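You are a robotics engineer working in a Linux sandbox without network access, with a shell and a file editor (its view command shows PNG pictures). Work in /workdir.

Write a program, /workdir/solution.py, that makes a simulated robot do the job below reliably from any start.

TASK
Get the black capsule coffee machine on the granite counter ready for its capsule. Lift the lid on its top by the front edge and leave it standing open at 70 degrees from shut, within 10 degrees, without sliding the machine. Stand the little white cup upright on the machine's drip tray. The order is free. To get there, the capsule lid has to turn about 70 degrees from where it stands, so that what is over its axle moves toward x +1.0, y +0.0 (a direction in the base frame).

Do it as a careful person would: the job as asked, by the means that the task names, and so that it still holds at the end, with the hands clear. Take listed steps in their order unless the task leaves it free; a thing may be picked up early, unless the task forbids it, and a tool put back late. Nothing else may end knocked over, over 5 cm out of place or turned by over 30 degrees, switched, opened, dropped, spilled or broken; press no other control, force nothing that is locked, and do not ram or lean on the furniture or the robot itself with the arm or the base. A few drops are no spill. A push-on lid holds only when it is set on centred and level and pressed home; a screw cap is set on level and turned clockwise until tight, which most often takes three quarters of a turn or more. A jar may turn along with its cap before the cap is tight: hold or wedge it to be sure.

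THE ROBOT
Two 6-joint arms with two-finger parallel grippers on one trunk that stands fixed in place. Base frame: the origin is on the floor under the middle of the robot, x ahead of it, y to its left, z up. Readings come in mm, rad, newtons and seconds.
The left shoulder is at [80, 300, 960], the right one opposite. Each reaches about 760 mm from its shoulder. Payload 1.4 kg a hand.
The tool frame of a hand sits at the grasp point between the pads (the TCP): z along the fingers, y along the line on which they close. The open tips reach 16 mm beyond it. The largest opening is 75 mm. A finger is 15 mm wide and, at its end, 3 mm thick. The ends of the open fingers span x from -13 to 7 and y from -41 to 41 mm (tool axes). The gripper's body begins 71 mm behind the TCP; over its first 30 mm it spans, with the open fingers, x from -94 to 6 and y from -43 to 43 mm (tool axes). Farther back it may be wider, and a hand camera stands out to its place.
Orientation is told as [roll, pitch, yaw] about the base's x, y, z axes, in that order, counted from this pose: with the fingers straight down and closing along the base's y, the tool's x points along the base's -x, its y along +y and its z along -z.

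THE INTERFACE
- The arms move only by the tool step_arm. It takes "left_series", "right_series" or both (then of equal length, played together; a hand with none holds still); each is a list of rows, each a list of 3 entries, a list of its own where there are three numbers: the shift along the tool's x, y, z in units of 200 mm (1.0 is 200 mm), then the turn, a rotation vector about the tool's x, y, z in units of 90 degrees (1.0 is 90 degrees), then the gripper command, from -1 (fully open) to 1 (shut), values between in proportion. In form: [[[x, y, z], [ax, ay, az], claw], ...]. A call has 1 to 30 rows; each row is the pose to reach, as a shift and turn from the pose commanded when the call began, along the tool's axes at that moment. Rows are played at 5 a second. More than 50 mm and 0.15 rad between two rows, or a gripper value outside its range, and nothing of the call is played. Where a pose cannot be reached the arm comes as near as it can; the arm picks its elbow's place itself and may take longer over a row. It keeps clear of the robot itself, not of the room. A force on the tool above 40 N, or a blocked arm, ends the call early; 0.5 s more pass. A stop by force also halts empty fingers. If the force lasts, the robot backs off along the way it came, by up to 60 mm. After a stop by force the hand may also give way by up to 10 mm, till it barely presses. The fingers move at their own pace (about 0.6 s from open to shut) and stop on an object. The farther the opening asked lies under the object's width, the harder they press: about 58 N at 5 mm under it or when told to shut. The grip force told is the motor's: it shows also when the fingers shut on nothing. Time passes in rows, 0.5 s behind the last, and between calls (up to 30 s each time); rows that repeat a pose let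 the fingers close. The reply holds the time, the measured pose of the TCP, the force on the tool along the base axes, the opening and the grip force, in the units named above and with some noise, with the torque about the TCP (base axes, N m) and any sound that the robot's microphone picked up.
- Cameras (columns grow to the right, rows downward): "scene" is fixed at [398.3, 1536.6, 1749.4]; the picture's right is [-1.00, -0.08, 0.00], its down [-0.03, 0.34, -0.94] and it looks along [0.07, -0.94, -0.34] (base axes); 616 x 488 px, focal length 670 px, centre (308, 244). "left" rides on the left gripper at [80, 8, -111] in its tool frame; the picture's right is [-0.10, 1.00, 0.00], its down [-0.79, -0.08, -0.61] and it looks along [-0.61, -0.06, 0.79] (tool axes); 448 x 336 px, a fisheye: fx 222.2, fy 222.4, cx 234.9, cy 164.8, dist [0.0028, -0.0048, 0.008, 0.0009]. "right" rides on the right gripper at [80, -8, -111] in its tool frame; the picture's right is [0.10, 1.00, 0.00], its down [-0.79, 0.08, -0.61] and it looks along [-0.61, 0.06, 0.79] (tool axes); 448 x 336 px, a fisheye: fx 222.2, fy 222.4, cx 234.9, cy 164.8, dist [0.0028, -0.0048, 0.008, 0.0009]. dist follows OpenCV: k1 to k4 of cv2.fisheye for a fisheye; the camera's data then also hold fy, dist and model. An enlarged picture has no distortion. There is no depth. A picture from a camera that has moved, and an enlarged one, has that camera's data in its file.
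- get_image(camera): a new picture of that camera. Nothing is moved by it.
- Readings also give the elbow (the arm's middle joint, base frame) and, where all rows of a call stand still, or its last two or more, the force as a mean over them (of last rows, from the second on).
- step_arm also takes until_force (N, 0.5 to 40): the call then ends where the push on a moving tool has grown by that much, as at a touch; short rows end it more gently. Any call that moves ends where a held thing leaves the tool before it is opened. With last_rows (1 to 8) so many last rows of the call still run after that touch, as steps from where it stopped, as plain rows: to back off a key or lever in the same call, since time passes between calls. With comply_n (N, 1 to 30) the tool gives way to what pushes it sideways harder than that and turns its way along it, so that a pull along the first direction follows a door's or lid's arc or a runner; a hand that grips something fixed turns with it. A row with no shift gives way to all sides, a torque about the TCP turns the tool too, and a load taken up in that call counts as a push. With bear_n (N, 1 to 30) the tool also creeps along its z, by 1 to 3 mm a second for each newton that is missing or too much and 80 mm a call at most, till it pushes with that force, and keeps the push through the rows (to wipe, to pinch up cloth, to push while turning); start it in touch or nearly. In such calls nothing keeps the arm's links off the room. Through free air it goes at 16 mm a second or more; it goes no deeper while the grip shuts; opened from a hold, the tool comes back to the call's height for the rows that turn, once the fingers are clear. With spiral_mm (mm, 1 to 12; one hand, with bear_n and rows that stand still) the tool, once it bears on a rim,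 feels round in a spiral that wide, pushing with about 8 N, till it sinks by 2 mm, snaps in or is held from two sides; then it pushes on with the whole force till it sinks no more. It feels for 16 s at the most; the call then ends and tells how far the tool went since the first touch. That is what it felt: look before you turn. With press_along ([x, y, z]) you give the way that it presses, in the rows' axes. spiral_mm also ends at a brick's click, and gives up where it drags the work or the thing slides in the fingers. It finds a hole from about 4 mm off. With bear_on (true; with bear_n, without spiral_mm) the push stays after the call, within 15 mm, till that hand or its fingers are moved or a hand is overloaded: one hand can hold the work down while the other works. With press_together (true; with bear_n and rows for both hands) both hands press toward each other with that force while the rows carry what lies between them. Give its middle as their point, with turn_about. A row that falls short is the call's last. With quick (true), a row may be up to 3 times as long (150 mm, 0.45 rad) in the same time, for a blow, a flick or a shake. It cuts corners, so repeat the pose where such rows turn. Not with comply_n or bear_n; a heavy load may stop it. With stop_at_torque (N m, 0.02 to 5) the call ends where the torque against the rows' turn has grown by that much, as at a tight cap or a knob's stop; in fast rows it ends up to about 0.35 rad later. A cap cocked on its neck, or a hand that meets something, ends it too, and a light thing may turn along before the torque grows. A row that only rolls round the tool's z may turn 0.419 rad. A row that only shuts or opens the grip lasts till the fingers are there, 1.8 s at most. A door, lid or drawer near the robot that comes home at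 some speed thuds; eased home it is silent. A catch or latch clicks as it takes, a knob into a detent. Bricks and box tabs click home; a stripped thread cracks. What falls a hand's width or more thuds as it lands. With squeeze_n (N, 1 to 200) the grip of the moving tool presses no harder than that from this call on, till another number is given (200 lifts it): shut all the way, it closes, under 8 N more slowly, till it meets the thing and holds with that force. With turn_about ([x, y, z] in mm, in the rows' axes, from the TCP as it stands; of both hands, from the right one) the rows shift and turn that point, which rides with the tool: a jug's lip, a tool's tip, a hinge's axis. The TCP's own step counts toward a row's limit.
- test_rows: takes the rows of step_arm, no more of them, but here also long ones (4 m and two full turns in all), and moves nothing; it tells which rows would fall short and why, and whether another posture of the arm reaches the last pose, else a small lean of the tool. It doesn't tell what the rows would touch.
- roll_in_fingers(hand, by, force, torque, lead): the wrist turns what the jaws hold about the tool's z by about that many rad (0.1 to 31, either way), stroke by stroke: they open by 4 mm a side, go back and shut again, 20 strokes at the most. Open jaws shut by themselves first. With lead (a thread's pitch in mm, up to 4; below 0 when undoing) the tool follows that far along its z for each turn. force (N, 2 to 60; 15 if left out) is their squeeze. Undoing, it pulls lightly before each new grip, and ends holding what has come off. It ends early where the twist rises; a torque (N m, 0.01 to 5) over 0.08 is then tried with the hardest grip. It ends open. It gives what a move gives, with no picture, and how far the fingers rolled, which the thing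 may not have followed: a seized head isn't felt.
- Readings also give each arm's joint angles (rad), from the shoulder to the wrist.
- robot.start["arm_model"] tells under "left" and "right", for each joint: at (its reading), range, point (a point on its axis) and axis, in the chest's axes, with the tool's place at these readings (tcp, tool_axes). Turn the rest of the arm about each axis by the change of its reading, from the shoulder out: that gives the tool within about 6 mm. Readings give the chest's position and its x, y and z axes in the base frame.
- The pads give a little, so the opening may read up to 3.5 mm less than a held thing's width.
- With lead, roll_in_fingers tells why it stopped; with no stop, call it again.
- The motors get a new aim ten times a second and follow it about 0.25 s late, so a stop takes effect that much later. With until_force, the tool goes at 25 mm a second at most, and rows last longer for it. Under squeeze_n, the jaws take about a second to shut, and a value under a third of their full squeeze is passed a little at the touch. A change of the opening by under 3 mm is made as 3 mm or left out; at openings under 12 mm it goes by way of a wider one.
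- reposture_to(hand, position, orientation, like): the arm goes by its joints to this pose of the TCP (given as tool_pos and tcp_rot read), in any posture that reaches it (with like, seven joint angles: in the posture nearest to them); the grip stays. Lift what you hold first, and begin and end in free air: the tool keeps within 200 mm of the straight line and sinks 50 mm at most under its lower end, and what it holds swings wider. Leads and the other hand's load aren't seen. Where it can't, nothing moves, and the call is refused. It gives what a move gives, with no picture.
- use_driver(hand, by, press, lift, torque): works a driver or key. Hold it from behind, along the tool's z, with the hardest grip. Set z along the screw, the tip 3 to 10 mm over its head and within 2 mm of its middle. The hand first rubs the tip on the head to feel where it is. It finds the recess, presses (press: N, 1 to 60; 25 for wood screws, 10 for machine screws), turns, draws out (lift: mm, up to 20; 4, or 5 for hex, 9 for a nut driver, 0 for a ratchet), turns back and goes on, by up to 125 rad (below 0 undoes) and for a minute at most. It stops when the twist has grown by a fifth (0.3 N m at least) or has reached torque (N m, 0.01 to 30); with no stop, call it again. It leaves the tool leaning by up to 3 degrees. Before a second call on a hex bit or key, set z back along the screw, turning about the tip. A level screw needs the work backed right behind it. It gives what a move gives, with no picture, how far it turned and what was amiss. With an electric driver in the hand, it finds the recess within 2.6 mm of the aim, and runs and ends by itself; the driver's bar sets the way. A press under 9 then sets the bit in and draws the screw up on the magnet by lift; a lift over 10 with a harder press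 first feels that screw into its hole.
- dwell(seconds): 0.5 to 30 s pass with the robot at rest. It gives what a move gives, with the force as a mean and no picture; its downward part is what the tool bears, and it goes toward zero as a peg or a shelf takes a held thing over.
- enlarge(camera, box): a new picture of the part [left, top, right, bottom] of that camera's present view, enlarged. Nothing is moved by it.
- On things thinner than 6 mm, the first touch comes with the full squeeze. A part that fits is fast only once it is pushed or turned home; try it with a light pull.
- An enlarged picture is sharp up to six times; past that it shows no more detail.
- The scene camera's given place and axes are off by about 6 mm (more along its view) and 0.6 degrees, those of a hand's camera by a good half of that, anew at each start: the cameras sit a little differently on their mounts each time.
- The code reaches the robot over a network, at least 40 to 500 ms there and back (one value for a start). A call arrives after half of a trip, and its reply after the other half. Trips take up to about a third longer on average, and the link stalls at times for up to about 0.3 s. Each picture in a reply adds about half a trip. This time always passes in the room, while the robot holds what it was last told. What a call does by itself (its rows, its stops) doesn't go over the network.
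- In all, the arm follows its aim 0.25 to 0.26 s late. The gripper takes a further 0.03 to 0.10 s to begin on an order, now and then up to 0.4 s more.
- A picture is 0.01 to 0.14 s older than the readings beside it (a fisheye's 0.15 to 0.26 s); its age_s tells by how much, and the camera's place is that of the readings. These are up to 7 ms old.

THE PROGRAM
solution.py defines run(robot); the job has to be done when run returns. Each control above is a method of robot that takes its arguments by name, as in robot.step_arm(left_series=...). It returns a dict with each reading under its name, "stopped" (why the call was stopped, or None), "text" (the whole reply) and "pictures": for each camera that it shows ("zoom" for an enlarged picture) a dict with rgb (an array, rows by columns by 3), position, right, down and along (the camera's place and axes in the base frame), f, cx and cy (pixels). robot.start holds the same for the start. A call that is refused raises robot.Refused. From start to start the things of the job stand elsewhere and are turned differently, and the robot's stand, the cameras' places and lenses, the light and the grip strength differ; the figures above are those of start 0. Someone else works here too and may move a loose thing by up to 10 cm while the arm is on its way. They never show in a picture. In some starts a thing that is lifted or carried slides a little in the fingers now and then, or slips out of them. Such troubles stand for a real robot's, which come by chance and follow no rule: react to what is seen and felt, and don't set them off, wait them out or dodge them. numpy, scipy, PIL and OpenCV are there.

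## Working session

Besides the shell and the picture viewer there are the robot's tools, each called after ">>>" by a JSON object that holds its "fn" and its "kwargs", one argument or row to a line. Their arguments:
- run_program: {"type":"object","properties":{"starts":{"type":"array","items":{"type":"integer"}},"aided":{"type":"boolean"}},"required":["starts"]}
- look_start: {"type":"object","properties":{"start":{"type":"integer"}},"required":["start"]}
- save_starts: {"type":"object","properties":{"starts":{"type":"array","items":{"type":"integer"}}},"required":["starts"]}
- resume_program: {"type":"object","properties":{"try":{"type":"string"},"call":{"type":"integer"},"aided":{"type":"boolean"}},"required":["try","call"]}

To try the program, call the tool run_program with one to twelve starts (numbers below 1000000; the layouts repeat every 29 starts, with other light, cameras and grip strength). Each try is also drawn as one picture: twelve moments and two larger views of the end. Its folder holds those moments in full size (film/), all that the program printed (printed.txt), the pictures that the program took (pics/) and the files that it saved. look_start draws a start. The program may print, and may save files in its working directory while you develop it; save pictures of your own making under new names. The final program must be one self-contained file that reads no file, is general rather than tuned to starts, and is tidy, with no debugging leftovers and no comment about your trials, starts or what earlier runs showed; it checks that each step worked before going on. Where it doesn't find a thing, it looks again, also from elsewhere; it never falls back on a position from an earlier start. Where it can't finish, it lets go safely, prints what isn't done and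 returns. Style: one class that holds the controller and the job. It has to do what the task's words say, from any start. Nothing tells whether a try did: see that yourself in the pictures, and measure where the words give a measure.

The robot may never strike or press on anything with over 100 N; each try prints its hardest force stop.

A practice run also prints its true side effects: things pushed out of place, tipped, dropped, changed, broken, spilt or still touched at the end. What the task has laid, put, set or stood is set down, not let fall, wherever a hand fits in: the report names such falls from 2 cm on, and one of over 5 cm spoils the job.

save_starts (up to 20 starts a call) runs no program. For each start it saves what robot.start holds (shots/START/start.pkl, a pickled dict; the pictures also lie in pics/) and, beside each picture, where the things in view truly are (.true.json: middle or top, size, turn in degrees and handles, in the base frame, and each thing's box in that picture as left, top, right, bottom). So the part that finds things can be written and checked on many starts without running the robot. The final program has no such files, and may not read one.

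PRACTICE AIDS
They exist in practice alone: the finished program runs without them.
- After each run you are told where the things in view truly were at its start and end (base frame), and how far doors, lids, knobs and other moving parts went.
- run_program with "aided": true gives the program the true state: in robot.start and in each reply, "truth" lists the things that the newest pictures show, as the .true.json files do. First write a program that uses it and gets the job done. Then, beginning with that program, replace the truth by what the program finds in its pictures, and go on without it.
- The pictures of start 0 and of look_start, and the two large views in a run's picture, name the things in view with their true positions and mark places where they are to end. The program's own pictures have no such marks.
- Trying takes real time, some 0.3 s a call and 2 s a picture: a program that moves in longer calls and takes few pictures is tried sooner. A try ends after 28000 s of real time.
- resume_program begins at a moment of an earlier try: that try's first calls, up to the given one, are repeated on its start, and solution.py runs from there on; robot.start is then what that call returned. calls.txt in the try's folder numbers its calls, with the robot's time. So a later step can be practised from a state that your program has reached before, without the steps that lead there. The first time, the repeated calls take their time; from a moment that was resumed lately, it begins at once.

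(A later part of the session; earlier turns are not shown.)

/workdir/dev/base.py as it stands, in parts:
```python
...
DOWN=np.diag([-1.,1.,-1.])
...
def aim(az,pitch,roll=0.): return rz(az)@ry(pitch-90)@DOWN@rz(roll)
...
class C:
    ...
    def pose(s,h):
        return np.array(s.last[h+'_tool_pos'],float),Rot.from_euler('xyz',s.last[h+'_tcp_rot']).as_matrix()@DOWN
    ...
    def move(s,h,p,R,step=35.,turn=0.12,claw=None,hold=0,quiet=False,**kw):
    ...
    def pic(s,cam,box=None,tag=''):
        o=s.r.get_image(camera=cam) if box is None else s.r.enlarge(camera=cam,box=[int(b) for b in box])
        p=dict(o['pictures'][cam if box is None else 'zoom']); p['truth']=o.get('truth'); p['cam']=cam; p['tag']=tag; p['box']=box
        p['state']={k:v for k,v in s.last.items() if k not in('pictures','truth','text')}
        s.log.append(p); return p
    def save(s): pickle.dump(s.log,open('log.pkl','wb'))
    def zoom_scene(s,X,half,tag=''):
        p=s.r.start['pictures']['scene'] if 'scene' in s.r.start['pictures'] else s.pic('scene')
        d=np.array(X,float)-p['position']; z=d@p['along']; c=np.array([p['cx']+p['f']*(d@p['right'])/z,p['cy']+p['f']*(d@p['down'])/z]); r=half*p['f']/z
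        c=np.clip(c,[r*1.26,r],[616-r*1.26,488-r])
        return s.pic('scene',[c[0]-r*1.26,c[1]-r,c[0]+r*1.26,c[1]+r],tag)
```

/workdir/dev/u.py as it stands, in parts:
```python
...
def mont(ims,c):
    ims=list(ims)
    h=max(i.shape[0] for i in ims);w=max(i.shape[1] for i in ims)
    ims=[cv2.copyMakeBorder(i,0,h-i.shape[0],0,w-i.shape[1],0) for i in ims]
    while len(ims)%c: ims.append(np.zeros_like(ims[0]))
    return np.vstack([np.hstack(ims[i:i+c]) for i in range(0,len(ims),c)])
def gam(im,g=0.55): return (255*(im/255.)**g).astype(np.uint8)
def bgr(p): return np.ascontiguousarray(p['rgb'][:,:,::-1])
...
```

View /workdir/v/m3.png

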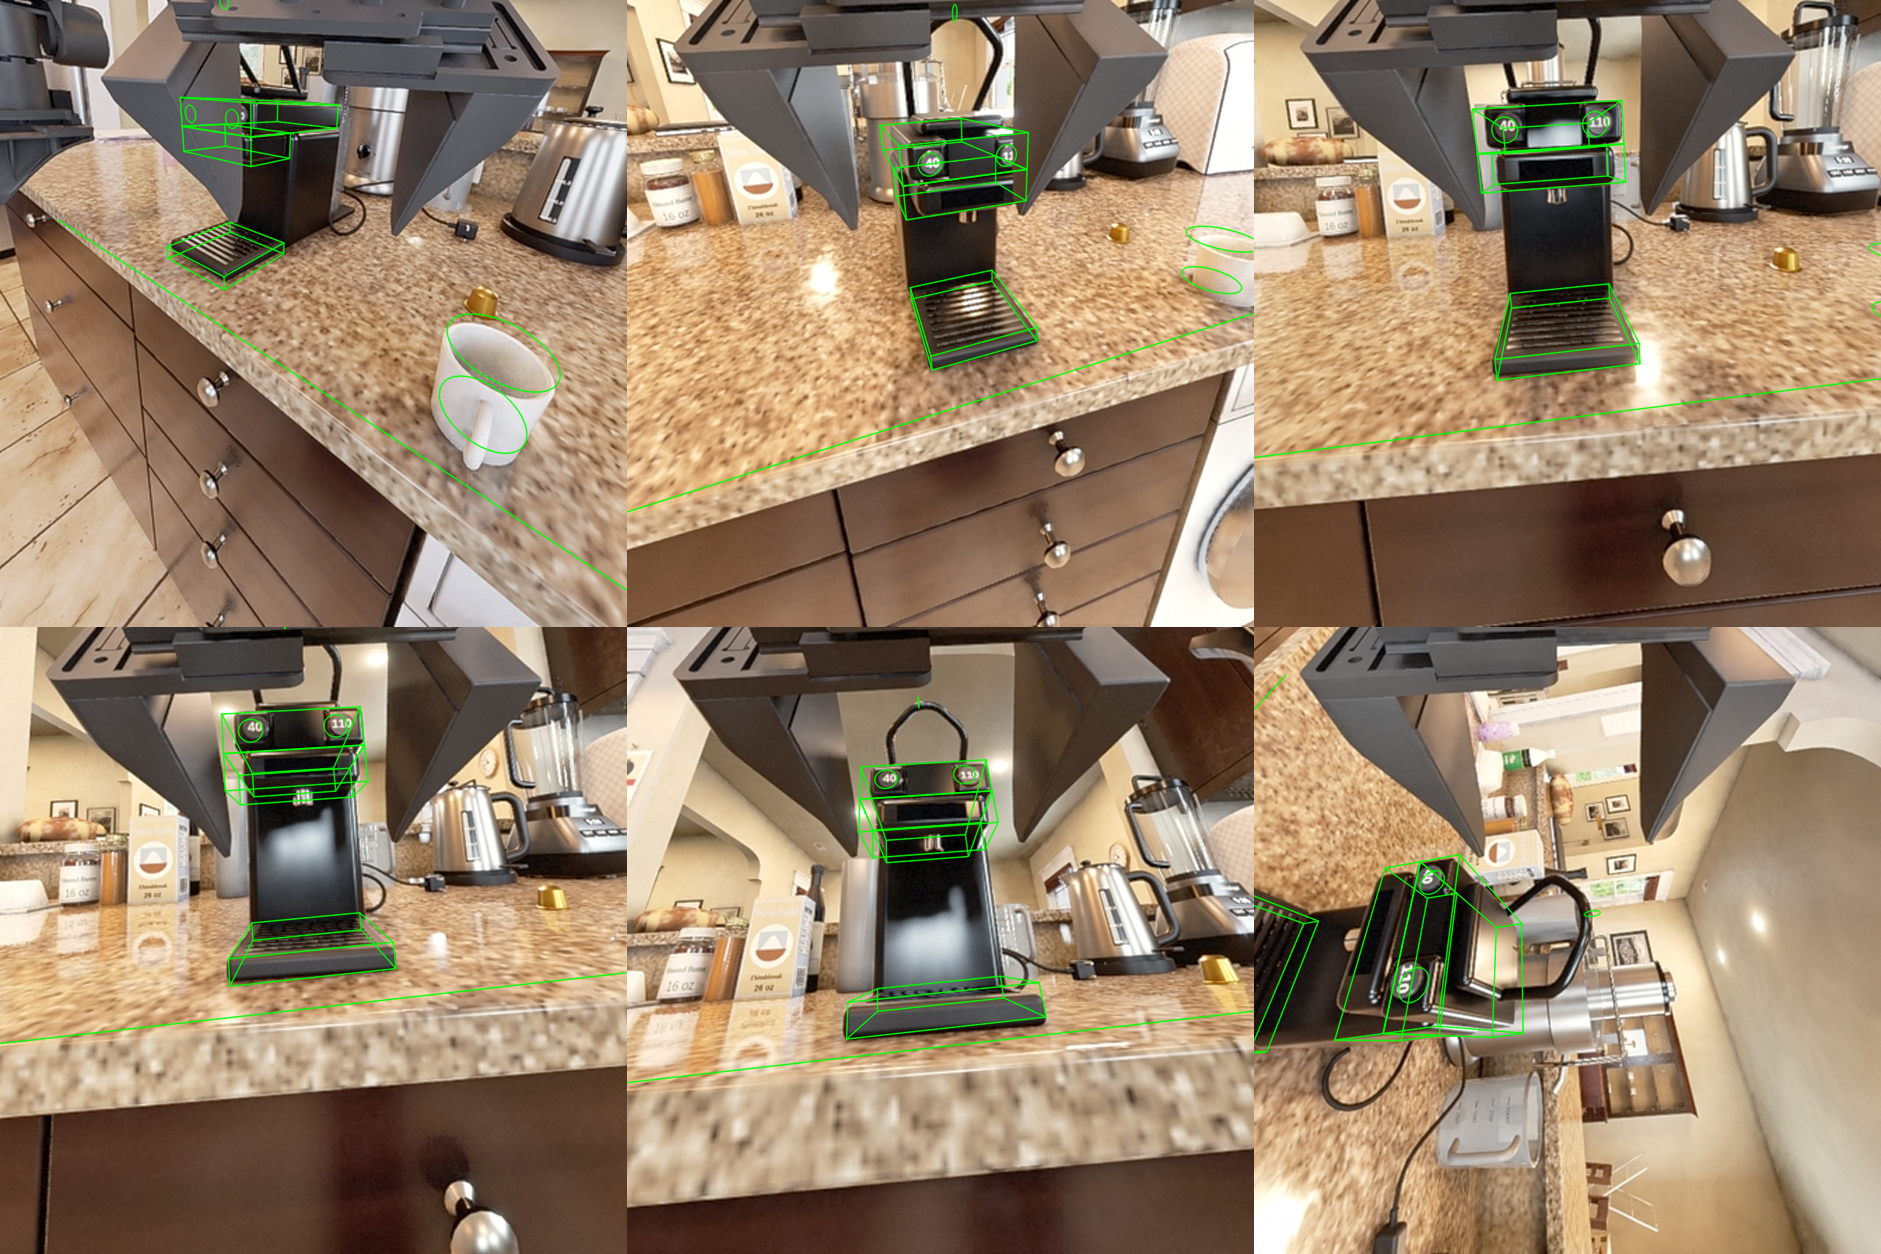

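```bash
cd /workdir && cat >> dev/base.py <<'E'
    def zoom(s,h,X,half,tag=''):
        p,R=s.pose(h); sg=1 if h=='left' else -1
        d=R.T@(np.array(X,float)-p)-[80,8*sg,-111]
        x,y,z=d@[-0.1*sg,1,0],d@[-0.79,-0.08*sg,-0.61],d@[-0.61,-0.06*sg,0.79]
        r=np.hypot(x,y); t=np.arctan2(r,z); c=np.array([235+222*t*x/r,165+222*t*y/r]); w=min(160,222*half/np.linalg.norm(d))
        c=np.clip(c,[w,w],[448-w,336-w])
        return s.pic(h,[c[0]-w,c[1]-w,c[0]+w,c[1]+w],tag)
E
cat > dev/e2.py <<'E'
def run(robot):
    c=C(robot)
    T={t['name']:t for t in robot.start['truth']}
    y0=T['capsule coffee machine']['centre'][1]
    for h in('left','right'):
        p,R=c.pose(h); c.move(h,[min(p[0],370),p[1],1000],DOWN)
    c.move('left',[420,y0+60,1120],aim(-10,45))
    c.move('left',[470,y0,1190],aim(0,20),hold=1); c.zoom('left',[560,y0,1125],65); 
    c.move('left',[470,y0,1270],aim(0,25),hold=1); c.zoom('left',[575,y0,1180],80); 
    c.move('left',[470,y0+150,1190],aim(-35,20),hold=1); c.zoom('left',[580,y0,1150],90);
    c.move('left',[440,y0,1040],aim(0,38),hold=1); c.zoom('left',[560,y0,1070],75);
    c.zoom_scene([440-60,y0,1040+50],120)
    c.move('left',[440,y0,1222],aim(0,10,-90),hold=1); c.zoom_scene([440-70,y0,1222],100)
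    c.move('left',[440,y0,1222],aim(0,10,-90),hold=3,claw=0.7); c.zoom_scene([440-70,y0,1222],100)
    c.zoom_scene([570,y0,1125],40)
    c.save()
E
cat dev/base.py dev/e2.py > solution.py
```

```text
(no output)
```

>>> {"fn": "run_program", "kwargs": {
  "starts": [1],
  "aided": true
}}

```text
start 1: the program ran to its end; ended at 23 s after 17 calls; force stops 0; side effects: none; picture: runs/005_start1/film.png
truly, at the start (base frame, mm): capsule lid middle [608.0, 100.0, 1139.0], turned to -0.0 degrees (shut 0.0, open 75.0); espresso cup middle [536.0, -39.0, 944.0], turned -93.0 degrees; coffee machine drip tray top [557.0, 100.0, 932.0], turned -90.0 degrees; detergent drawer middle [545.0, -315.0, 795.0], slid to 0.0 (shut 0.0, open 150.0); washer program dial middle [476.0, -492.0, 805.0], turned to -0.0 degrees (shut 0.0, open 310.0); washer hot wash button middle [484.0, -602.0, 772.0], slid to -0.0 (shut 0.0, open 2.0); capsule coffee machine middle [667.0, 100.0, 1017.0], turned -90.0 degrees; washer fast spin button middle [484.0, -650.0, 772.0], slid to -0.0 (shut 0.0, open 2.0); utensil drawer middle [694.0, 25.0, 784.0], slid to 0.0 (shut 0.0, open 440.0); washer extra rinse button middle [484.0, -698.0, 772.0], slid to -0.0 (shut 0.0, open 2.0); water tank middle [780.0, 100.0, 1012.0], turned -90.0 degrees
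truly, at the end (base frame, mm): capsule lid middle [608.0, 100.0, 1139.0], turned to -0.0 degrees (shut 0.0, open 75.0); espresso cup middle [536.0, -39.0, 944.0], turned -93.0 degrees; coffee machine drip tray top [557.0, 100.0, 932.0], turned -90.0 degrees; espresso button middle [541.0, 136.0, 1102.0], slid to -0.0 (shut 0.0, open 2.0); long coffee button middle [541.0, 64.0, 1102.0], slid to -0.0 (shut 0.0, open 2.0); detergent drawer middle [545.0, -315.0, 795.0], slid to 0.0 (shut 0.0, open 150.0); capsule coffee machine middle [667.0, 100.0, 1017.0], turned -90.0 degrees; washer program dial middle [476.0, -492.0, 805.0], turned to -0.0 degrees (shut 0.0, open 310.0); washer hot wash button middle [484.0, -602.0, 772.0], slid to -0.0 (shut 0.0, open 2.0); water tank middle [780.0, 100.0, 1012.0], turned -90.0 degrees; washer fast spin button middle [484.0, -650.0, 772.0], slid to -0.0 (shut 0.0, open 2.0)
truly, parts that move: capsule lid turns from 0 (shut) to 75 (open) degrees: -0 at the start, -0 to -0 on the way, -0 at the end; detergent drawer slides from 0 (shut) to 150 (open) mm: 0 at the start, 0 to 0 on the way, 0 at the end; washer program dial turns from 0 (shut) to 310 (open) degrees: -0 at the start, -0 to -0 on the way, -0 at the end; washer hot wash button slides from 0 (shut) to 2 (open) mm: -0 at the start, -0 to -0 on the way, -0 at the end; washer fast spin button slides from 0 (shut) to 2 (open) mm: -0 at the start, -0 to -0 on the way, -0 at the end; utensil drawer slides from 0 (shut) to 440 (open) mm: 0 at the start, 0 to 0 on the way, 0 at the end; washer extra rinse button slides from 0 (shut) to 2 (open) mm: -0 at the start, -0 to -0 on the way, -0 at the end; espresso button slides from 0 (shut) to 2 (open) mm: -0 at the start, -0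 to -0 on the way, -0 at the end
left t 1.5 to [ 370.  297. 1000.] err [ 0.3 -0.3 -5.4] [-0.4  0.9 -0.4] F [4.6, -0.6, 1.2] w 75.0 []
right t 3.1 to [ 370. -300. 1000.] err [-0.8 -0.9 -5.3] [-0.4  0.9  0.5] F [-2.6, 0.3, -3.6] w 75.0 []
left t 5.3 to [ 420.  160. 1120.] err [ 0.8 -0.6 -1.7] [ 0.2  0.7 -0.4] F [1.5, 1.1, 0.4] w 75.0 []
left t 7.1 to [ 470.  100. 1190.] err [-2.1  2.  -1.5] [ 0.2  0.9 -0. ] F [-1.5, 2.8, -1.7] w 75.0 []
left t 9.0 to [ 470.  100. 1270.] err [  2.3  -2.6 -13.5] [ 1.   0.1 -0.1] F [2.5, -1.6, 0.9] w 75.0 []
left t 11.6 to [ 470.  250. 1190.] err [-0.9  0.2 -3.6] [-0.2 -1.   0.6] F [0.2, -0.8, 3.3] w 75.0 []
left t 14.4 to [ 440.  100. 1040.] err [ 1.   1.8 -9.2] [-0.2 -0.7 -0.4] F [-2.1, 3.2, -2.6] w 75.0 []
left t 19.2 to [ 440.  100. 1222.] err [  2.6  -0.3 -17.1] [ 1.   0.5 -0.1] F [1.6, -0.6, 0.6] w 75.0 []
left t 21.7 to [ 440.  100. 1222.] err [  2.8  -0.2 -15.3] [0.5 0.2 0. ] F [2.5, -0.8, 0.4] w 11.2 []
```

```bash
cd /workdir && python3 -c "
import sys; sys.path.insert(0,'dev')
from u import *
a=pickle.load(open(sorted(glob.glob('runs/*_start1/log.pkl'))[-1],'rb'))
cv2.imwrite('v/m3.png',np.vstack([cv2.resize(mont([gam(bgr(p),0.6)[::-1,::-1] for p in a[:4]],4),(1848,462)),mont([gam(bgr(p),0.6) for p in [a[5],a[6],a[7]]],3)]))
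"
```

```text
(no output)
```

View /workdir/v/m3.png

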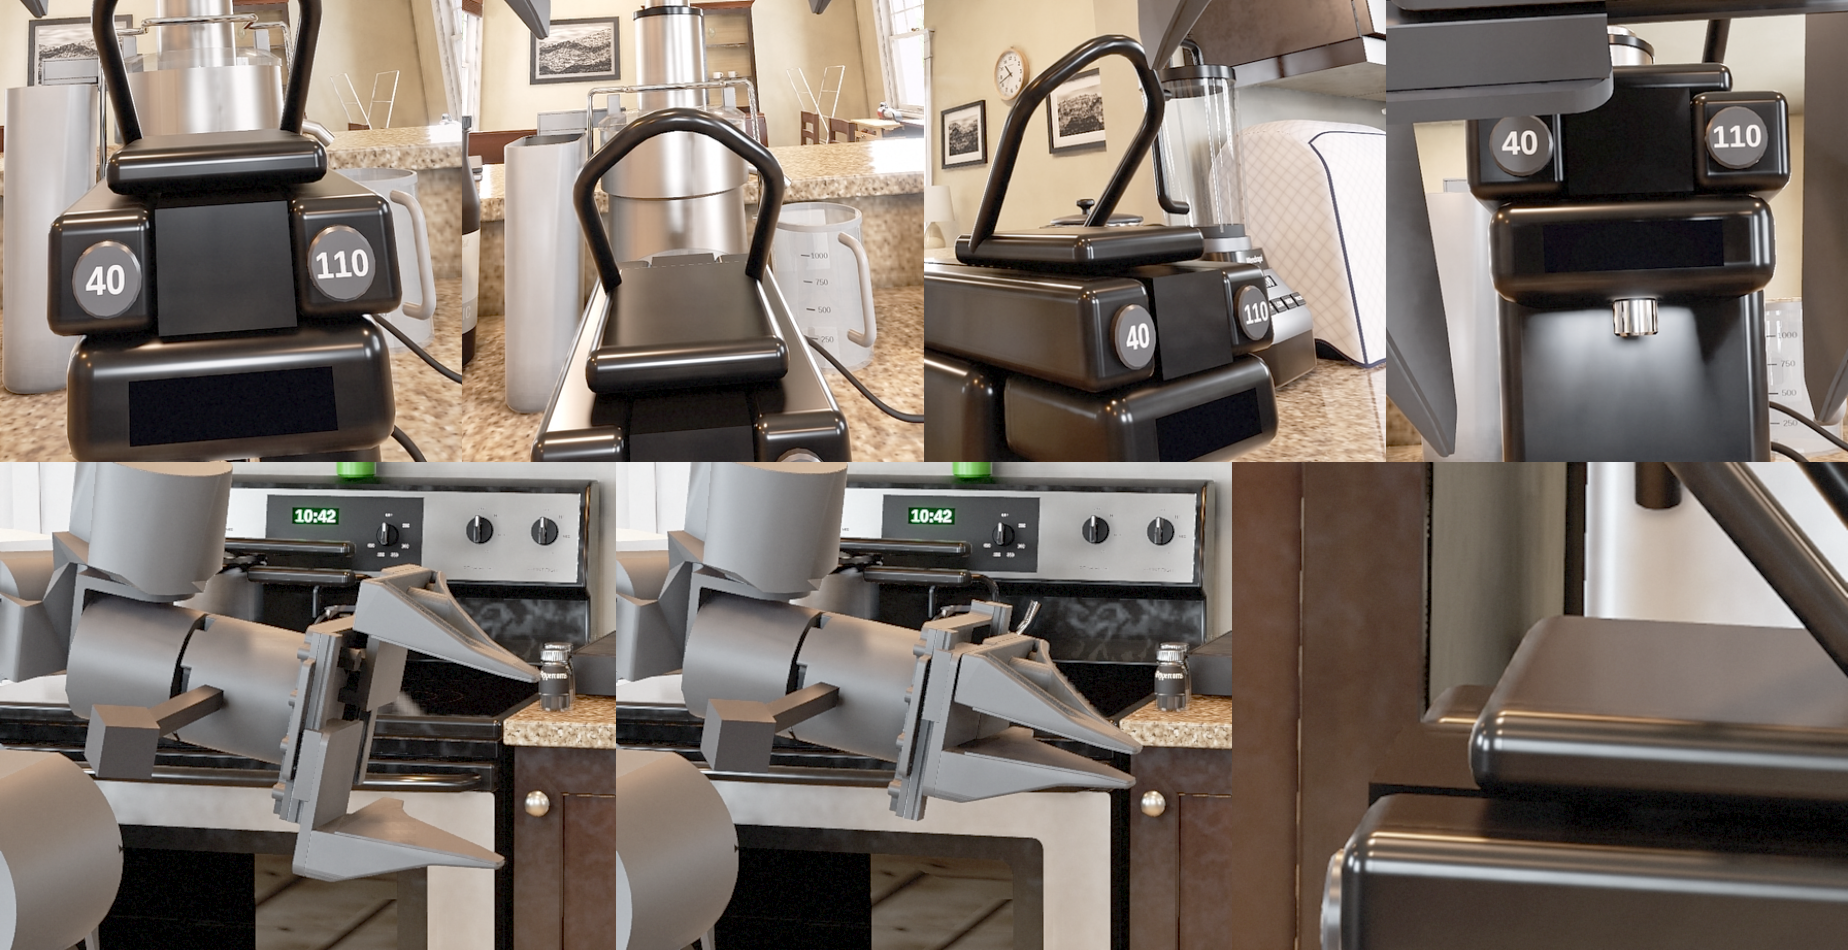

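```bash
cd /workdir && cat >> dev/base.py <<'E'
    def settle(s,h,p,R,tol=1.5,n=4,quiet=False,**kw):
        p=np.array(p,float); s.move(h,p,R,quiet=True,**kw); errs=[]
        for i in range(n+1):
            q,Q=s.pose(h); e=p-q; w=Rot.from_matrix(R@Q.T).as_rotvec(); errs.append(e.round(1).tolist())
            if np.linalg.norm(e)<tol or i==n: break
            s.move(h,s.cmd[h][0]+e,Rot.from_rotvec(0.5*w).as_matrix()@s.cmd[h][1],quiet=True)
        if not quiet: print(h,'settle',p.round(),errs,np.degrees(w).round(1),s.last[h+'_ft_force'])
    def shift(s,h,d,**kw):
        return s.move(h,s.cmd[h][0]+d,s.cmd[h][1],quiet=True,**kw)
    def tr(s,name):
        o=s.r.get_image(camera='scene')
        return [t for t in o['truth'] if t['name']==name][0]
E
cat > dev/e3.py <<'E'
def run(robot):
    c=C(robot)
    T={t['name']:t for t in robot.start['truth']}
    y0=T['capsule coffee machine']['centre'][1]
    for h in('left','right'):
        p,R=c.pose(h); c.move(h,[min(p[0],370),p[1],1000],DOWN)
    R=aim(0,28,-90)
    off=R@[0,-39,15] if R[2,1]>0 else R@[0,39,15]   # lower fingertip
    c.move('left',[420,y0+60,1170],aim(-10,45))
    c.settle('left',np.array([500,y0,1145])-off,R)
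    c.settle('left',np.array([549,y0,1132])-off,R)
    c.zoom_scene([560,y0,1130],40)
    def rep(tag):
        q,Q=c.pose('left'); print(tag,(q+Q@R.T@off).round(1),'cmd',(c.cmd['left'][0]+off).round(1),c.last['left_ft_force'])
    for i in range(7): c.shift('left',[0,0,-3]); rep('down')
    c.zoom_scene([560,y0,1130],40)
    for i in range(9):
        c.shift('left',[3,0,0]); rep('fwd'); 
        if i%2==0: print(c.tr('capsule lid')['now'],c.tr('capsule coffee machine')['centre'])
    c.zoom_scene([560,y0,1130],40)
    for i in range(8): c.shift('left',[0,0,5]); rep('up')
    print(c.tr('capsule lid')['now'],c.tr('capsule coffee machine')['centre'])
    c.zoom_scene([560,y0,1130],40)
    c.save()
E
cat dev/base.py dev/e3.py > solution.py
```

```text
(no output)
```

>>> {"fn": "run_program", "kwargs": {
  "starts": [1],
  "aided": true
}}

```text
start 1: the program ran to its end; ended at 48 s after 51 calls; force stops 0; side effects: espresso lid is still touched; picture: runs/006_start1/film.png
truly, at the start (base frame, mm): capsule lid middle [608.0, 100.0, 1139.0], turned to -0.0 degrees (shut 0.0, open 75.0); espresso cup middle [536.0, -39.0, 944.0], turned -93.0 degrees; coffee machine drip tray top [557.0, 100.0, 932.0], turned -90.0 degrees; detergent drawer middle [545.0, -315.0, 795.0], slid to 0.0 (shut 0.0, open 150.0); washer program dial middle [476.0, -492.0, 805.0], turned to -0.0 degrees (shut 0.0, open 310.0); washer hot wash button middle [484.0, -602.0, 772.0], slid to -0.0 (shut 0.0, open 2.0); capsule coffee machine middle [667.0, 100.0, 1017.0], turned -90.0 degrees; washer fast spin button middle [484.0, -650.0, 772.0], slid to -0.0 (shut 0.0, open 2.0); utensil drawer middle [694.0, 25.0, 784.0], slid to 0.0 (shut 0.0, open 440.0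); washer extra rinse button middle [484.0, -698.0, 772.0], slid to -0.0 (shut 0.0, open 2.0); water tank middle [780.0, 100.0, 1012.0], turned -90.0 degrees
truly, at the end (base frame, mm): capsule lid middle [620.0, 97.0, 1139.0], turned to 0.1 degrees (shut 0.0, open 75.0); espresso cup middle [536.0, -39.0, 944.0], turned -93.0 degrees; coffee machine drip tray top [570.0, 97.0, 932.0], turned -90.0 degrees; long coffee button middle [554.0, 61.0, 1102.0], slid to -0.0 (shut 0.0, open 2.0); espresso button middle [553.0, 133.0, 1102.0], slid to -0.0 (shut 0.0, open 2.0); capsule coffee machine middle [679.0, 98.0, 1018.0], turned -90.0 degrees; detergent drawer middle [545.0, -315.0, 795.0], slid to 0.0 (shut 0.0, open 150.0); water tank middle [787.0, 100.0, 1012.0], turned -89.0 degrees; washer program dial middle [476.0, -492.0, 805.0], turned to -0.0 degrees (shut 0.0, open 310.0); coffee machine cord middle [858.0, 20.0, 949.0]; washer hot wash button middle [484.0, -602.0, 772.0], slid to -0.0 (shut 0.0, open 2.0); juicer speed dial middle [938.0, 98.0, 1020.0], turned to 0.0 degrees (shut 0.0, open 100.0); utensil drawer middle [694.0, 25.0, 784.0], slid to 0.0 (shut 0.0, open 440.0); washer fast spin button middle [484.0, -650.0, 772.0], slid to -0.0 (shut 0.0, open 2.0); juicer locking arm middle [1010.0, 101.0, 1186.0], turned to 0.0 degrees (shut 0.0, open 70.0)
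truly, parts that move: capsule lid turns from 0 (shut) to 75 (open) degrees: -0 at the start, -0 to 0.1 on the way, 0.1 at the end; detergent drawer slides from 0 (shut) to 150 (open) mm: 0 at the start, 0 to 0 on the way, 0 at the end; washer program dial turns from 0 (shut) to 310 (open) degrees: -0 at the start, -0 to -0 on the way, -0 at the end; washer hot wash button slides from 0 (shut) to 2 (open) mm: -0 at the start, -0 to -0 on the way, -0 at the end; washer fast spin button slides from 0 (shut) to 2 (open) mm: -0 at the start, -0 to -0 on the way, -0 at the end; utensil drawer slides from 0 (shut) to 440 (open) mm: 0 at the start, 0 to 0 on the way, 0 at the end; washer extra rinse button slides from 0 (shut) to 2 (open) mm: -0 at the start, -0 to -0 on the way, -0 at the end; juicer speed dial turns from 0 (shut) to 100 (open) degrees: 0 at the start, 0 to 0 on the way, 0 at the end
left t 1.5 to [ 370.  297. 1000.] err [-0.4 -0.9 -5.5] [-0.4  0.9 -0.5] F [-0.1, -0.2, -1.9] w 75.0 []
right t 3.1 to [ 370. -300. 1000.] err [-0.1 -0.9 -5.9] [-0.4  0.8  0.5] F [-2.5, 0.1, -3.3] w 75.0 []
left t 5.3 to [ 420.  160. 1170.] err [ 0.2  0.1 -4.7] [ 0.3  1.1 -0.1] F [4.4, -1.4, 5.5] w 75.0 []
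left settle [ 505.  100. 1186.] [[1.1, -1.8, -2.7], [0.1, 0.1, -1.9], [-0.2, 0.6, 0.3]] [ 0.2  0.1 -0. ] [4.3, 0.3, 5.1]
left settle [ 554.  100. 1173.] [[2.5, -0.9, 1.6], [2.5, -1.2, 1.6], [2.5, -1.0, 1.6], [2.2, -0.6, 1.6], [2.0, -0.7, 1.5]] [-0.5 -1.2 -0. ] [-10.2, 2.8, -4.4]
down [ 546.2  100.9 1130.6] cmd [ 558.6   96.3 1135.3] [-4.3, 0.2, 2.5]
down [ 548.6   98.9 1129.4] cmd [ 558.6   96.3 1132.3] [-3.6, 0.8, 4.0]
down [ 551.9   96.2 1127.2] cmd [ 558.6   96.3 1129.3] [0.5, -1.7, 3.4]
down [ 553.6   95.2 1126.3] cmd [ 558.6   96.3 1126.3] [-1.0, -1.5, 4.0]
down [ 555.6   94.2 1124.4] cmd [ 558.6   96.3 1123.3] [0.4, -1.2, 2.8]
down [ 557.8   93.4 1122.8] cmd [ 558.6   96.3 1120.3] [-0.5, -0.3, 1.2]
down [ 558.8   93.1 1122.5] cmd [ 558.6   96.3 1117.3] [1.5, -2.7, 3.8]
fwd [ 558.9   93.1 1122.2] cmd [ 561.6   96.3 1117.3] [-2.9, 0.9, 2.0]
0.0 [667.0, 100.0, 1017.0]
fwd [ 559.1   92.9 1122. ] cmd [ 564.6   96.3 1117.3] [-8.2, 2.5, -2.8]
fwd [ 559.3   92.8 1121.9] cmd [ 567.6   96.3 1117.3] [-9.1, 1.7, -3.2]
0.0 [667.0, 100.0, 1017.0]
fwd [ 559.5   92.5 1121.7] cmd [ 570.6   96.3 1117.3] [-11.2, 3.4, -2.9]
fwd [ 559.9   92.6 1121.6] cmd [ 573.6   96.3 1117.3] [-16.3, 4.1, -4.6]
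0.1 [668.0, 99.0, 1018.0]
fwd [ 561.6   92.1 1121.6] cmd [ 576.6   96.3 1117.3] [-13.0, 2.3, -3.0]
fwd [ 563.8   91.7 1121.8] cmd [ 579.6   96.3 1117.3] [-12.5, 2.8, -2.1]
0.0 [672.0, 99.0, 1017.0]
fwd [ 566.5   91.4 1121.5] cmd [ 582.6   96.3 1117.3] [-12.2, 2.6, -2.1]
fwd [ 570.1   90.4 1121.9] cmd [ 585.6   96.3 1117.3] [-11.0, 2.1, -1.9]
0.0 [679.0, 98.0, 1017.0]
up [ 569.4   90.7 1122. ] cmd [ 585.6   96.3 1122.3] [-12.9, 2.7, -3.7]
up [ 568.3   91.5 1121.7] cmd [ 585.6   96.3 1127.3] [-17.2, 4.5, -7.6]
up [ 566.6   91.9 1122.2] cmd [ 585.6   96.3 1132.3] [-15.5, 3.5, -7.6]
up [ 565.9   92.3 1122.5] cmd [ 585.6   96.3 1137.3] [-12.8, 2.5, -4.8]
up [ 564.4   93.1 1123. ] cmd [ 585.6   96.3 1142.3] [-13.8, 2.7, -6.7]
up [ 563.2   93.7 1123. ] cmd [ 585.6   96.3 1147.3] [-14.0, 2.4, -6.6]
up [ 561.9   94.2 1123.5] cmd [ 585.6   96.3 1152.3] [-12.9, 4.5, -7.5]
up [ 560.8   94.8 1123.9] cmd [ 585.6   96.3 1157.3] [-13.4, 3.3, -8.1]
0.1 [679.0, 98.0, 1018.0]
```

```bash
cd /workdir && python3 -c "
import sys; sys.path.insert(0,'dev')
from u import *
a=pickle.load(open(sorted(glob.glob('runs/*_start1/log.pkl'))[-1],'rb'))
cv2.imwrite('v/m3.png',cv2.resize(mont([gam(bgr(p),0.6) for p in a[:4]],4),None,fx=0.7,fy=0.7,interpolation=cv2.INTER_AREA))
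"
```

```text
(no output)
```

View /workdir/v/m3.png

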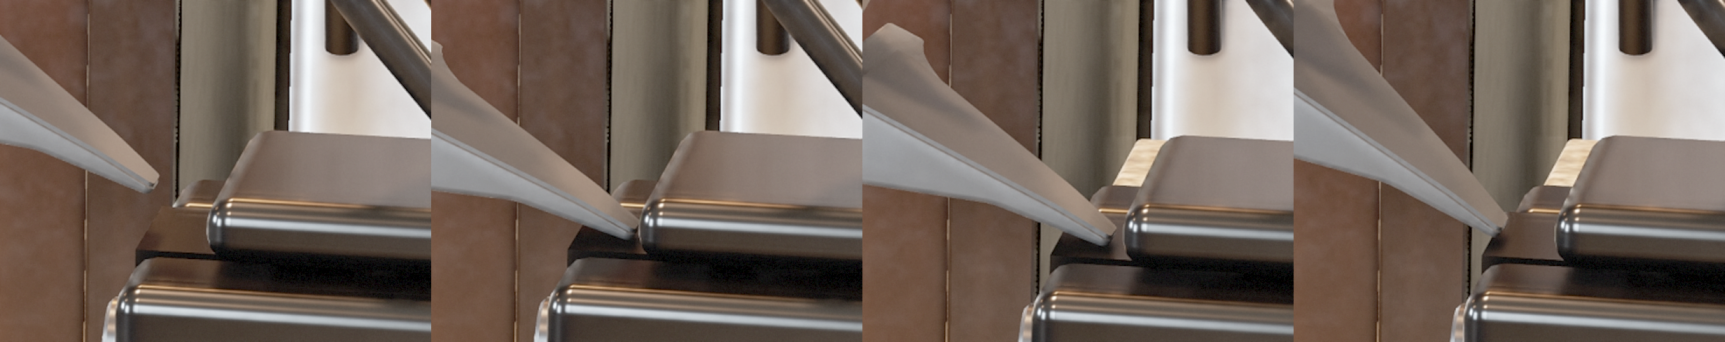

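```bash
cd /workdir
cat > dev/e4.py <<'E'
def run(robot):
    c=C(robot)
    T={t['name']:t for t in robot.start['truth']}
    y0=T['capsule coffee machine']['centre'][1]
    for h in('left','right'):
        p,R=c.pose(h); c.move(h,[min(p[0],370),p[1],1000],DOWN)
    R=aim(-10,5,-90)
    c.move('left',[420,y0+60,1170],aim(-10,45))
    c.settle('left',[490,y0+12,1228],R)
    c.settle('left',[562,y0,1222],R)
    c.zoom_scene([560,y0,1200],90)
    c.move('left',*c.cmd['left'],claw=1,hold=6,squeeze_n=12)
    c.zoom_scene([560,y0,1200],90)
    def arc(a): a=np.radians(44.1+a); return np.array([662-136.5*np.cos(a),y0,1127+136.5*np.sin(a)])
    for a in range(0,42,3):
        c.shift('left',arc(a+3)-arc(a))
        q,Q=c.pose('left'); o=robot.get_image(camera='scene'); T={t['name']:t for t in o['truth']}
        print(a+3,'pos',q.round(1),'lag',(c.cmd['left'][0]-q).round(1),c.last['left_ft_force'],c.last['left_width'],T['capsule lid']['now'],T['capsule coffee machine']['centre'],[l for l in c.last['text'].split('\n') if 'sound' in l])
    c.zoom_scene([600,y0,1200],90)
    c.move('left',*c.cmd['left'],claw=0,hold=4)
    c.move('left',[480,y0+10,1265],R)
    print(c.tr('capsule lid')['now']); robot.dwell(seconds=5); print(c.tr('capsule lid')['now'])
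    c.zoom_scene([600,y0,1200],90)
    c.save()
E
cat dev/base.py dev/e4.py > solution.py
```

```text
(no output)
```

>>> {"fn": "run_program", "kwargs": {
  "starts": [1],
  "aided": true
}}

```text
start 1: the program ran to its end; ended at 58 s after 50 calls; force stops 0; side effects: espresso was pushed out of place; picture: runs/007_start1/film.png
truly, at the start (base frame, mm): capsule lid middle [608.0, 100.0, 1139.0], turned to -0.0 degrees (shut 0.0, open 75.0); espresso cup middle [536.0, -39.0, 944.0], turned -93.0 degrees; coffee machine drip tray top [557.0, 100.0, 932.0], turned -90.0 degrees; detergent drawer middle [545.0, -315.0, 795.0], slid to 0.0 (shut 0.0, open 150.0); washer program dial middle [476.0, -492.0, 805.0], turned to -0.0 degrees (shut 0.0, open 310.0); washer hot wash button middle [484.0, -602.0, 772.0], slid to -0.0 (shut 0.0, open 2.0); capsule coffee machine middle [667.0, 100.0, 1017.0], turned -90.0 degrees; washer fast spin button middle [484.0, -650.0, 772.0], slid to -0.0 (shut 0.0, open 2.0); utensil drawer middle [694.0, 25.0, 784.0], slid to 0.0 (shut 0.0, open 440.0); washer extra rinse button middle [484.0, -698.0, 772.0], slid to -0.0 (shut 0.0, open 2.0); water tank middle [780.0, 100.0, 1012.0], turned -90.0 degrees
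truly, at the end (base frame, mm): capsule lid middle [683.0, 88.0, 1139.0], turned to -0.0 degrees (shut 0.0, open 75.0); espresso cup middle [536.0, -39.0, 944.0], turned -93.0 degrees; coffee machine drip tray top [632.0, 89.0, 932.0], turned -92.0 degrees; espresso button middle [617.0, 126.0, 1102.0], slid to -0.0 (shut 0.0, open 2.0); long coffee button middle [615.0, 54.0, 1102.0], slid to -0.0 (shut 0.0, open 2.0); detergent drawer middle [545.0, -315.0, 795.0], slid to 0.0 (shut 0.0, open 150.0); washer program dial middle [476.0, -492.0, 805.0], turned to -0.0 degrees (shut 0.0, open 310.0); capsule coffee machine middle [742.0, 86.0, 1017.0], turned -92.0 degrees; washer hot wash button middle [484.0, -602.0, 772.0], slid to -0.0 (shut 0.0, open 2.0); washer fast spin button middle [484.0, -650.0, 772.0], slid to -0.0 (shut 0.0, open 2.0)
truly, parts that move: capsule lid turns from 0 (shut) to 75 (open) degrees: -0 at the start, -0 to 0.1 on the way, -0 at the end; detergent drawer slides from 0 (shut) to 150 (open) mm: 0 at the start, 0 to 0 on the way, 0 at the end; washer program dial turns from 0 (shut) to 310 (open) degrees: -0 at the start, -0 to -0 on the way, -0 at the end; washer hot wash button slides from 0 (shut) to 2 (open) mm: -0 at the start, -0 to -0 on the way, -0 at the end; washer fast spin button slides from 0 (shut) to 2 (open) mm: -0 at the start, -0 to -0 on the way, -0 at the end; utensil drawer slides from 0 (shut) to 440 (open) mm: 0 at the start, 0 to 0 on the way, 0 at the end; washer extra rinse button slides from 0 (shut) to 2 (open) mm: -0 at the start, -0 to -0 on the way, -0 at the end; juicer speed dial turns from 0 (shut) to 100 (open) degrees: 0 at the start, 0 to 0 on the way, 0 at the end
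left t 1.5 to [ 370.  297. 1000.] err [-0.4 -0.9 -5.5] [-0.4  0.9 -0.5] F [-0.1, -0.2, -1.9] w 75.0 []
right t 3.1 to [ 370. -300. 1000.] err [-0.1 -0.9 -5.9] [-0.4  0.8  0.5] F [-2.5, 0.1, -3.3] w 75.0 []
left t 5.3 to [ 420.  160. 1170.] err [ 0.2  0.1 -4.7] [ 0.3  1.1 -0.1] F [4.4, -1.4, 5.5] w 75.0 []
left settle [ 490.  112. 1228.] [[-0.4, -0.5, -3.0], [-0.6, -0.2, 1.6], [-0.4, 0.5, 1.4], [-0.4, 0.4, 1.3]] [-0.2 -0.2  0.1] [-0.1, 1.2, -1.0]
left settle [ 562.  100. 1222.] [[2.9, 0.7, 2.4], [-0.4, -0.4, -2.5], [-0.7, -0.1, -1.4], [-0.6, -0.3, -1.9], [-0.8, 0.0, 0.5]] [ 0.   0.  -0.1] [2.2, -0.9, 2.2]
left t 24.5 to [ 563.  100. 1219.] err [-0.6 -1.   2.5] [-0.   0.1 -0.2] F [0.9, -0.4, 1.5] w 11.8 []
3 pos [ 563.2   99.3 1220.7] lag [5.1 0.6 2.9] [-7.2, 3.1, -4.7] 11.8 0.0 [667.0, 100.0, 1017.0] []
6 pos [ 564.6   98.6 1221.1] lag [9.1 1.3 7.2] [-12.5, 4.3, -4.5] 12.0 0.0 [667.0, 99.0, 1018.0] []
9 pos [ 567.8   96.3 1221.1] lag [11.5  3.6 11.7] [-17.1, 4.8, -6.6] 12.1 0.1 [669.0, 98.0, 1018.0] []
12 pos [ 574.5   93.9 1221.4] lag [10.6  6.  15.5] [-11.1, 1.6, -3.3] 12.0 0.0 [676.0, 96.0, 1017.0] []
15 pos [ 581.8   92.8 1221.6] lag [ 9.3  7.1 19.1] [-12.1, 3.4, -5.8] 12.0 0.0 [683.0, 94.0, 1017.0] []
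18 pos [ 587.3   92.1 1221.9] lag [10.1  7.8 22.3] [-12.7, 1.8, -7.0] 12.0 0.0 [688.0, 93.0, 1017.0] []
21 pos [ 593.5   91.2 1221.9] lag [10.3  8.7 25.5] [-13.2, 2.4, -6.1] 12.0 0.0 [694.0, 92.0, 1017.0] []
24 pos [ 600.    89.9 1222.2] lag [10.3 10.  28.1] [-13.3, 3.2, -8.2] 12.0 0.0 [701.0, 91.0, 1018.0] []
27 pos [ 605.9   89.5 1222.3] lag [11.1 10.4 30.4] [-17.4, 4.2, -10.2] 12.0 0.1 [707.0, 90.0, 1018.0] []
30 pos [ 613.4   89.2 1222.3] lag [10.4 10.7 32.6] [-15.0, 2.6, -9.5] 12.0 0.1 [714.0, 89.0, 1018.0] []
33 pos [ 619.8   88.7 1222.7] lag [11.  11.2 34. ] [-16.2, 3.6, -8.5] 12.0 0.1 [720.0, 88.0, 1018.0] []
36 pos [ 626.4   89.3 1222.7] lag [11.4 10.6 35.4] [-16.4, 3.7, -8.0] 12.0 0.1 [727.0, 88.0, 1018.0] []
39 pos [ 634.2   89.4 1222.7] lag [10.6 10.5 36.4] [-14.9, 2.5, -8.4] 12.0 0.1 [735.0, 87.0, 1018.0] []
42 pos [ 641.5   88.8 1222.9] lag [10.4 11.1 36.9] [-15.1, 2.7, -7.8] 12.0 0.1 [742.0, 86.0, 1018.0] []
left t 48.5 to [ 652.  100. 1260.] err [ -6.6  -9.6 -26.4] [ 1.2  5.8 -2.3] F [-7.2, 1.0, -4.2] w 38.1 []
left t 50.3 to [ 480.  110. 1265.] err [ 3.4 -0.3  2.9] [-0.2 -0.6 -0. ] F [5.4, -2.7, 4.7] w 38.0 []
-0.0
-0.0
```

```bash
cd /workdir && python3 -c "
import sys; sys.path.insert(0,'dev')
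from u import *
a=pickle.load(open(sorted(glob.glob('runs/*_start1/log.pkl'))[-1],'rb'))
cv2.imwrite('v/m3.png',cv2.resize(mont([gam(bgr(p),0.6) for p in a[:4]],4),None,fx=0.7,fy=0.7,interpolation=cv2.INTER_AREA))
"
```

```text
(no output)
```

View /workdir/v/m3.png

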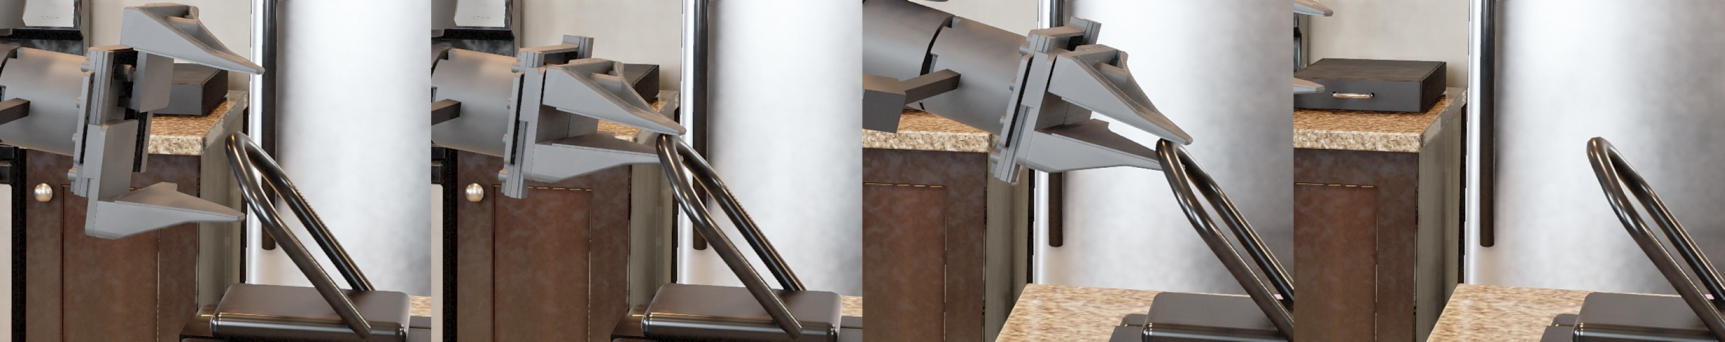

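```bash
cd /workdir
cat > dev/e5.py <<'E'
def run(robot):
    c=C(robot)
    T={t['name']:t for t in robot.start['truth']}
    y0=T['capsule coffee machine']['centre'][1]
    for h in('left','right'):
        p,R=c.pose(h); c.move(h,[min(p[0],370),p[1],1000],DOWN,quiet=True)
    R=aim(-10,5,-90)
    c.move('left',[420,y0+60,1170],aim(-10,45),quiet=True)
    c.settle('left',[490,y0+12,1228],R,quiet=True)
    c.settle('left',[566,y0,1222],R,quiet=True)
    c.move('left',*c.cmd['left'],claw=1,hold=6,squeeze_n=20)
    q0=c.pose('left')[0]
    for i in range(16):
        c.shift('left',[0,0,8],hold=2)
        q,Q=c.pose('left'); o=robot.get_image(camera='scene'); T={t['name']:t for t in o['truth']}
        print(i,'pos',q.round(1),'lag',(c.cmd['left'][0]-q).round(1),np.degrees(Rot.from_matrix(Q@R.T).as_rotvec()).round(1),c.last['left_ft_force'],c.last['left_wrist_torque'],c.last['left_width'],T['capsule lid']['now'],T['capsule coffee machine']['centre'],T['capsule coffee machine']['tilt'],[l for l in c.last['text'].split('\n') if 'sound' in l],c.last['left_joint angles'])
        if q[2]>q0[2]+20: break
    c.zoom_scene([600,y0,1100],220)
    c.move('left',c.pose('left')[0],R)
    c.move('left',*c.cmd['left'],claw=0,hold=4)
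    c.move('left',[480,y0+10,1245],R)
    print(c.tr('capsule lid')['now']); robot.dwell(seconds=5); print(c.tr('capsule lid')['now'])
    c.save()
E
cat dev/base.py dev/e5.py > solution.py
```

```text
(no output)
```

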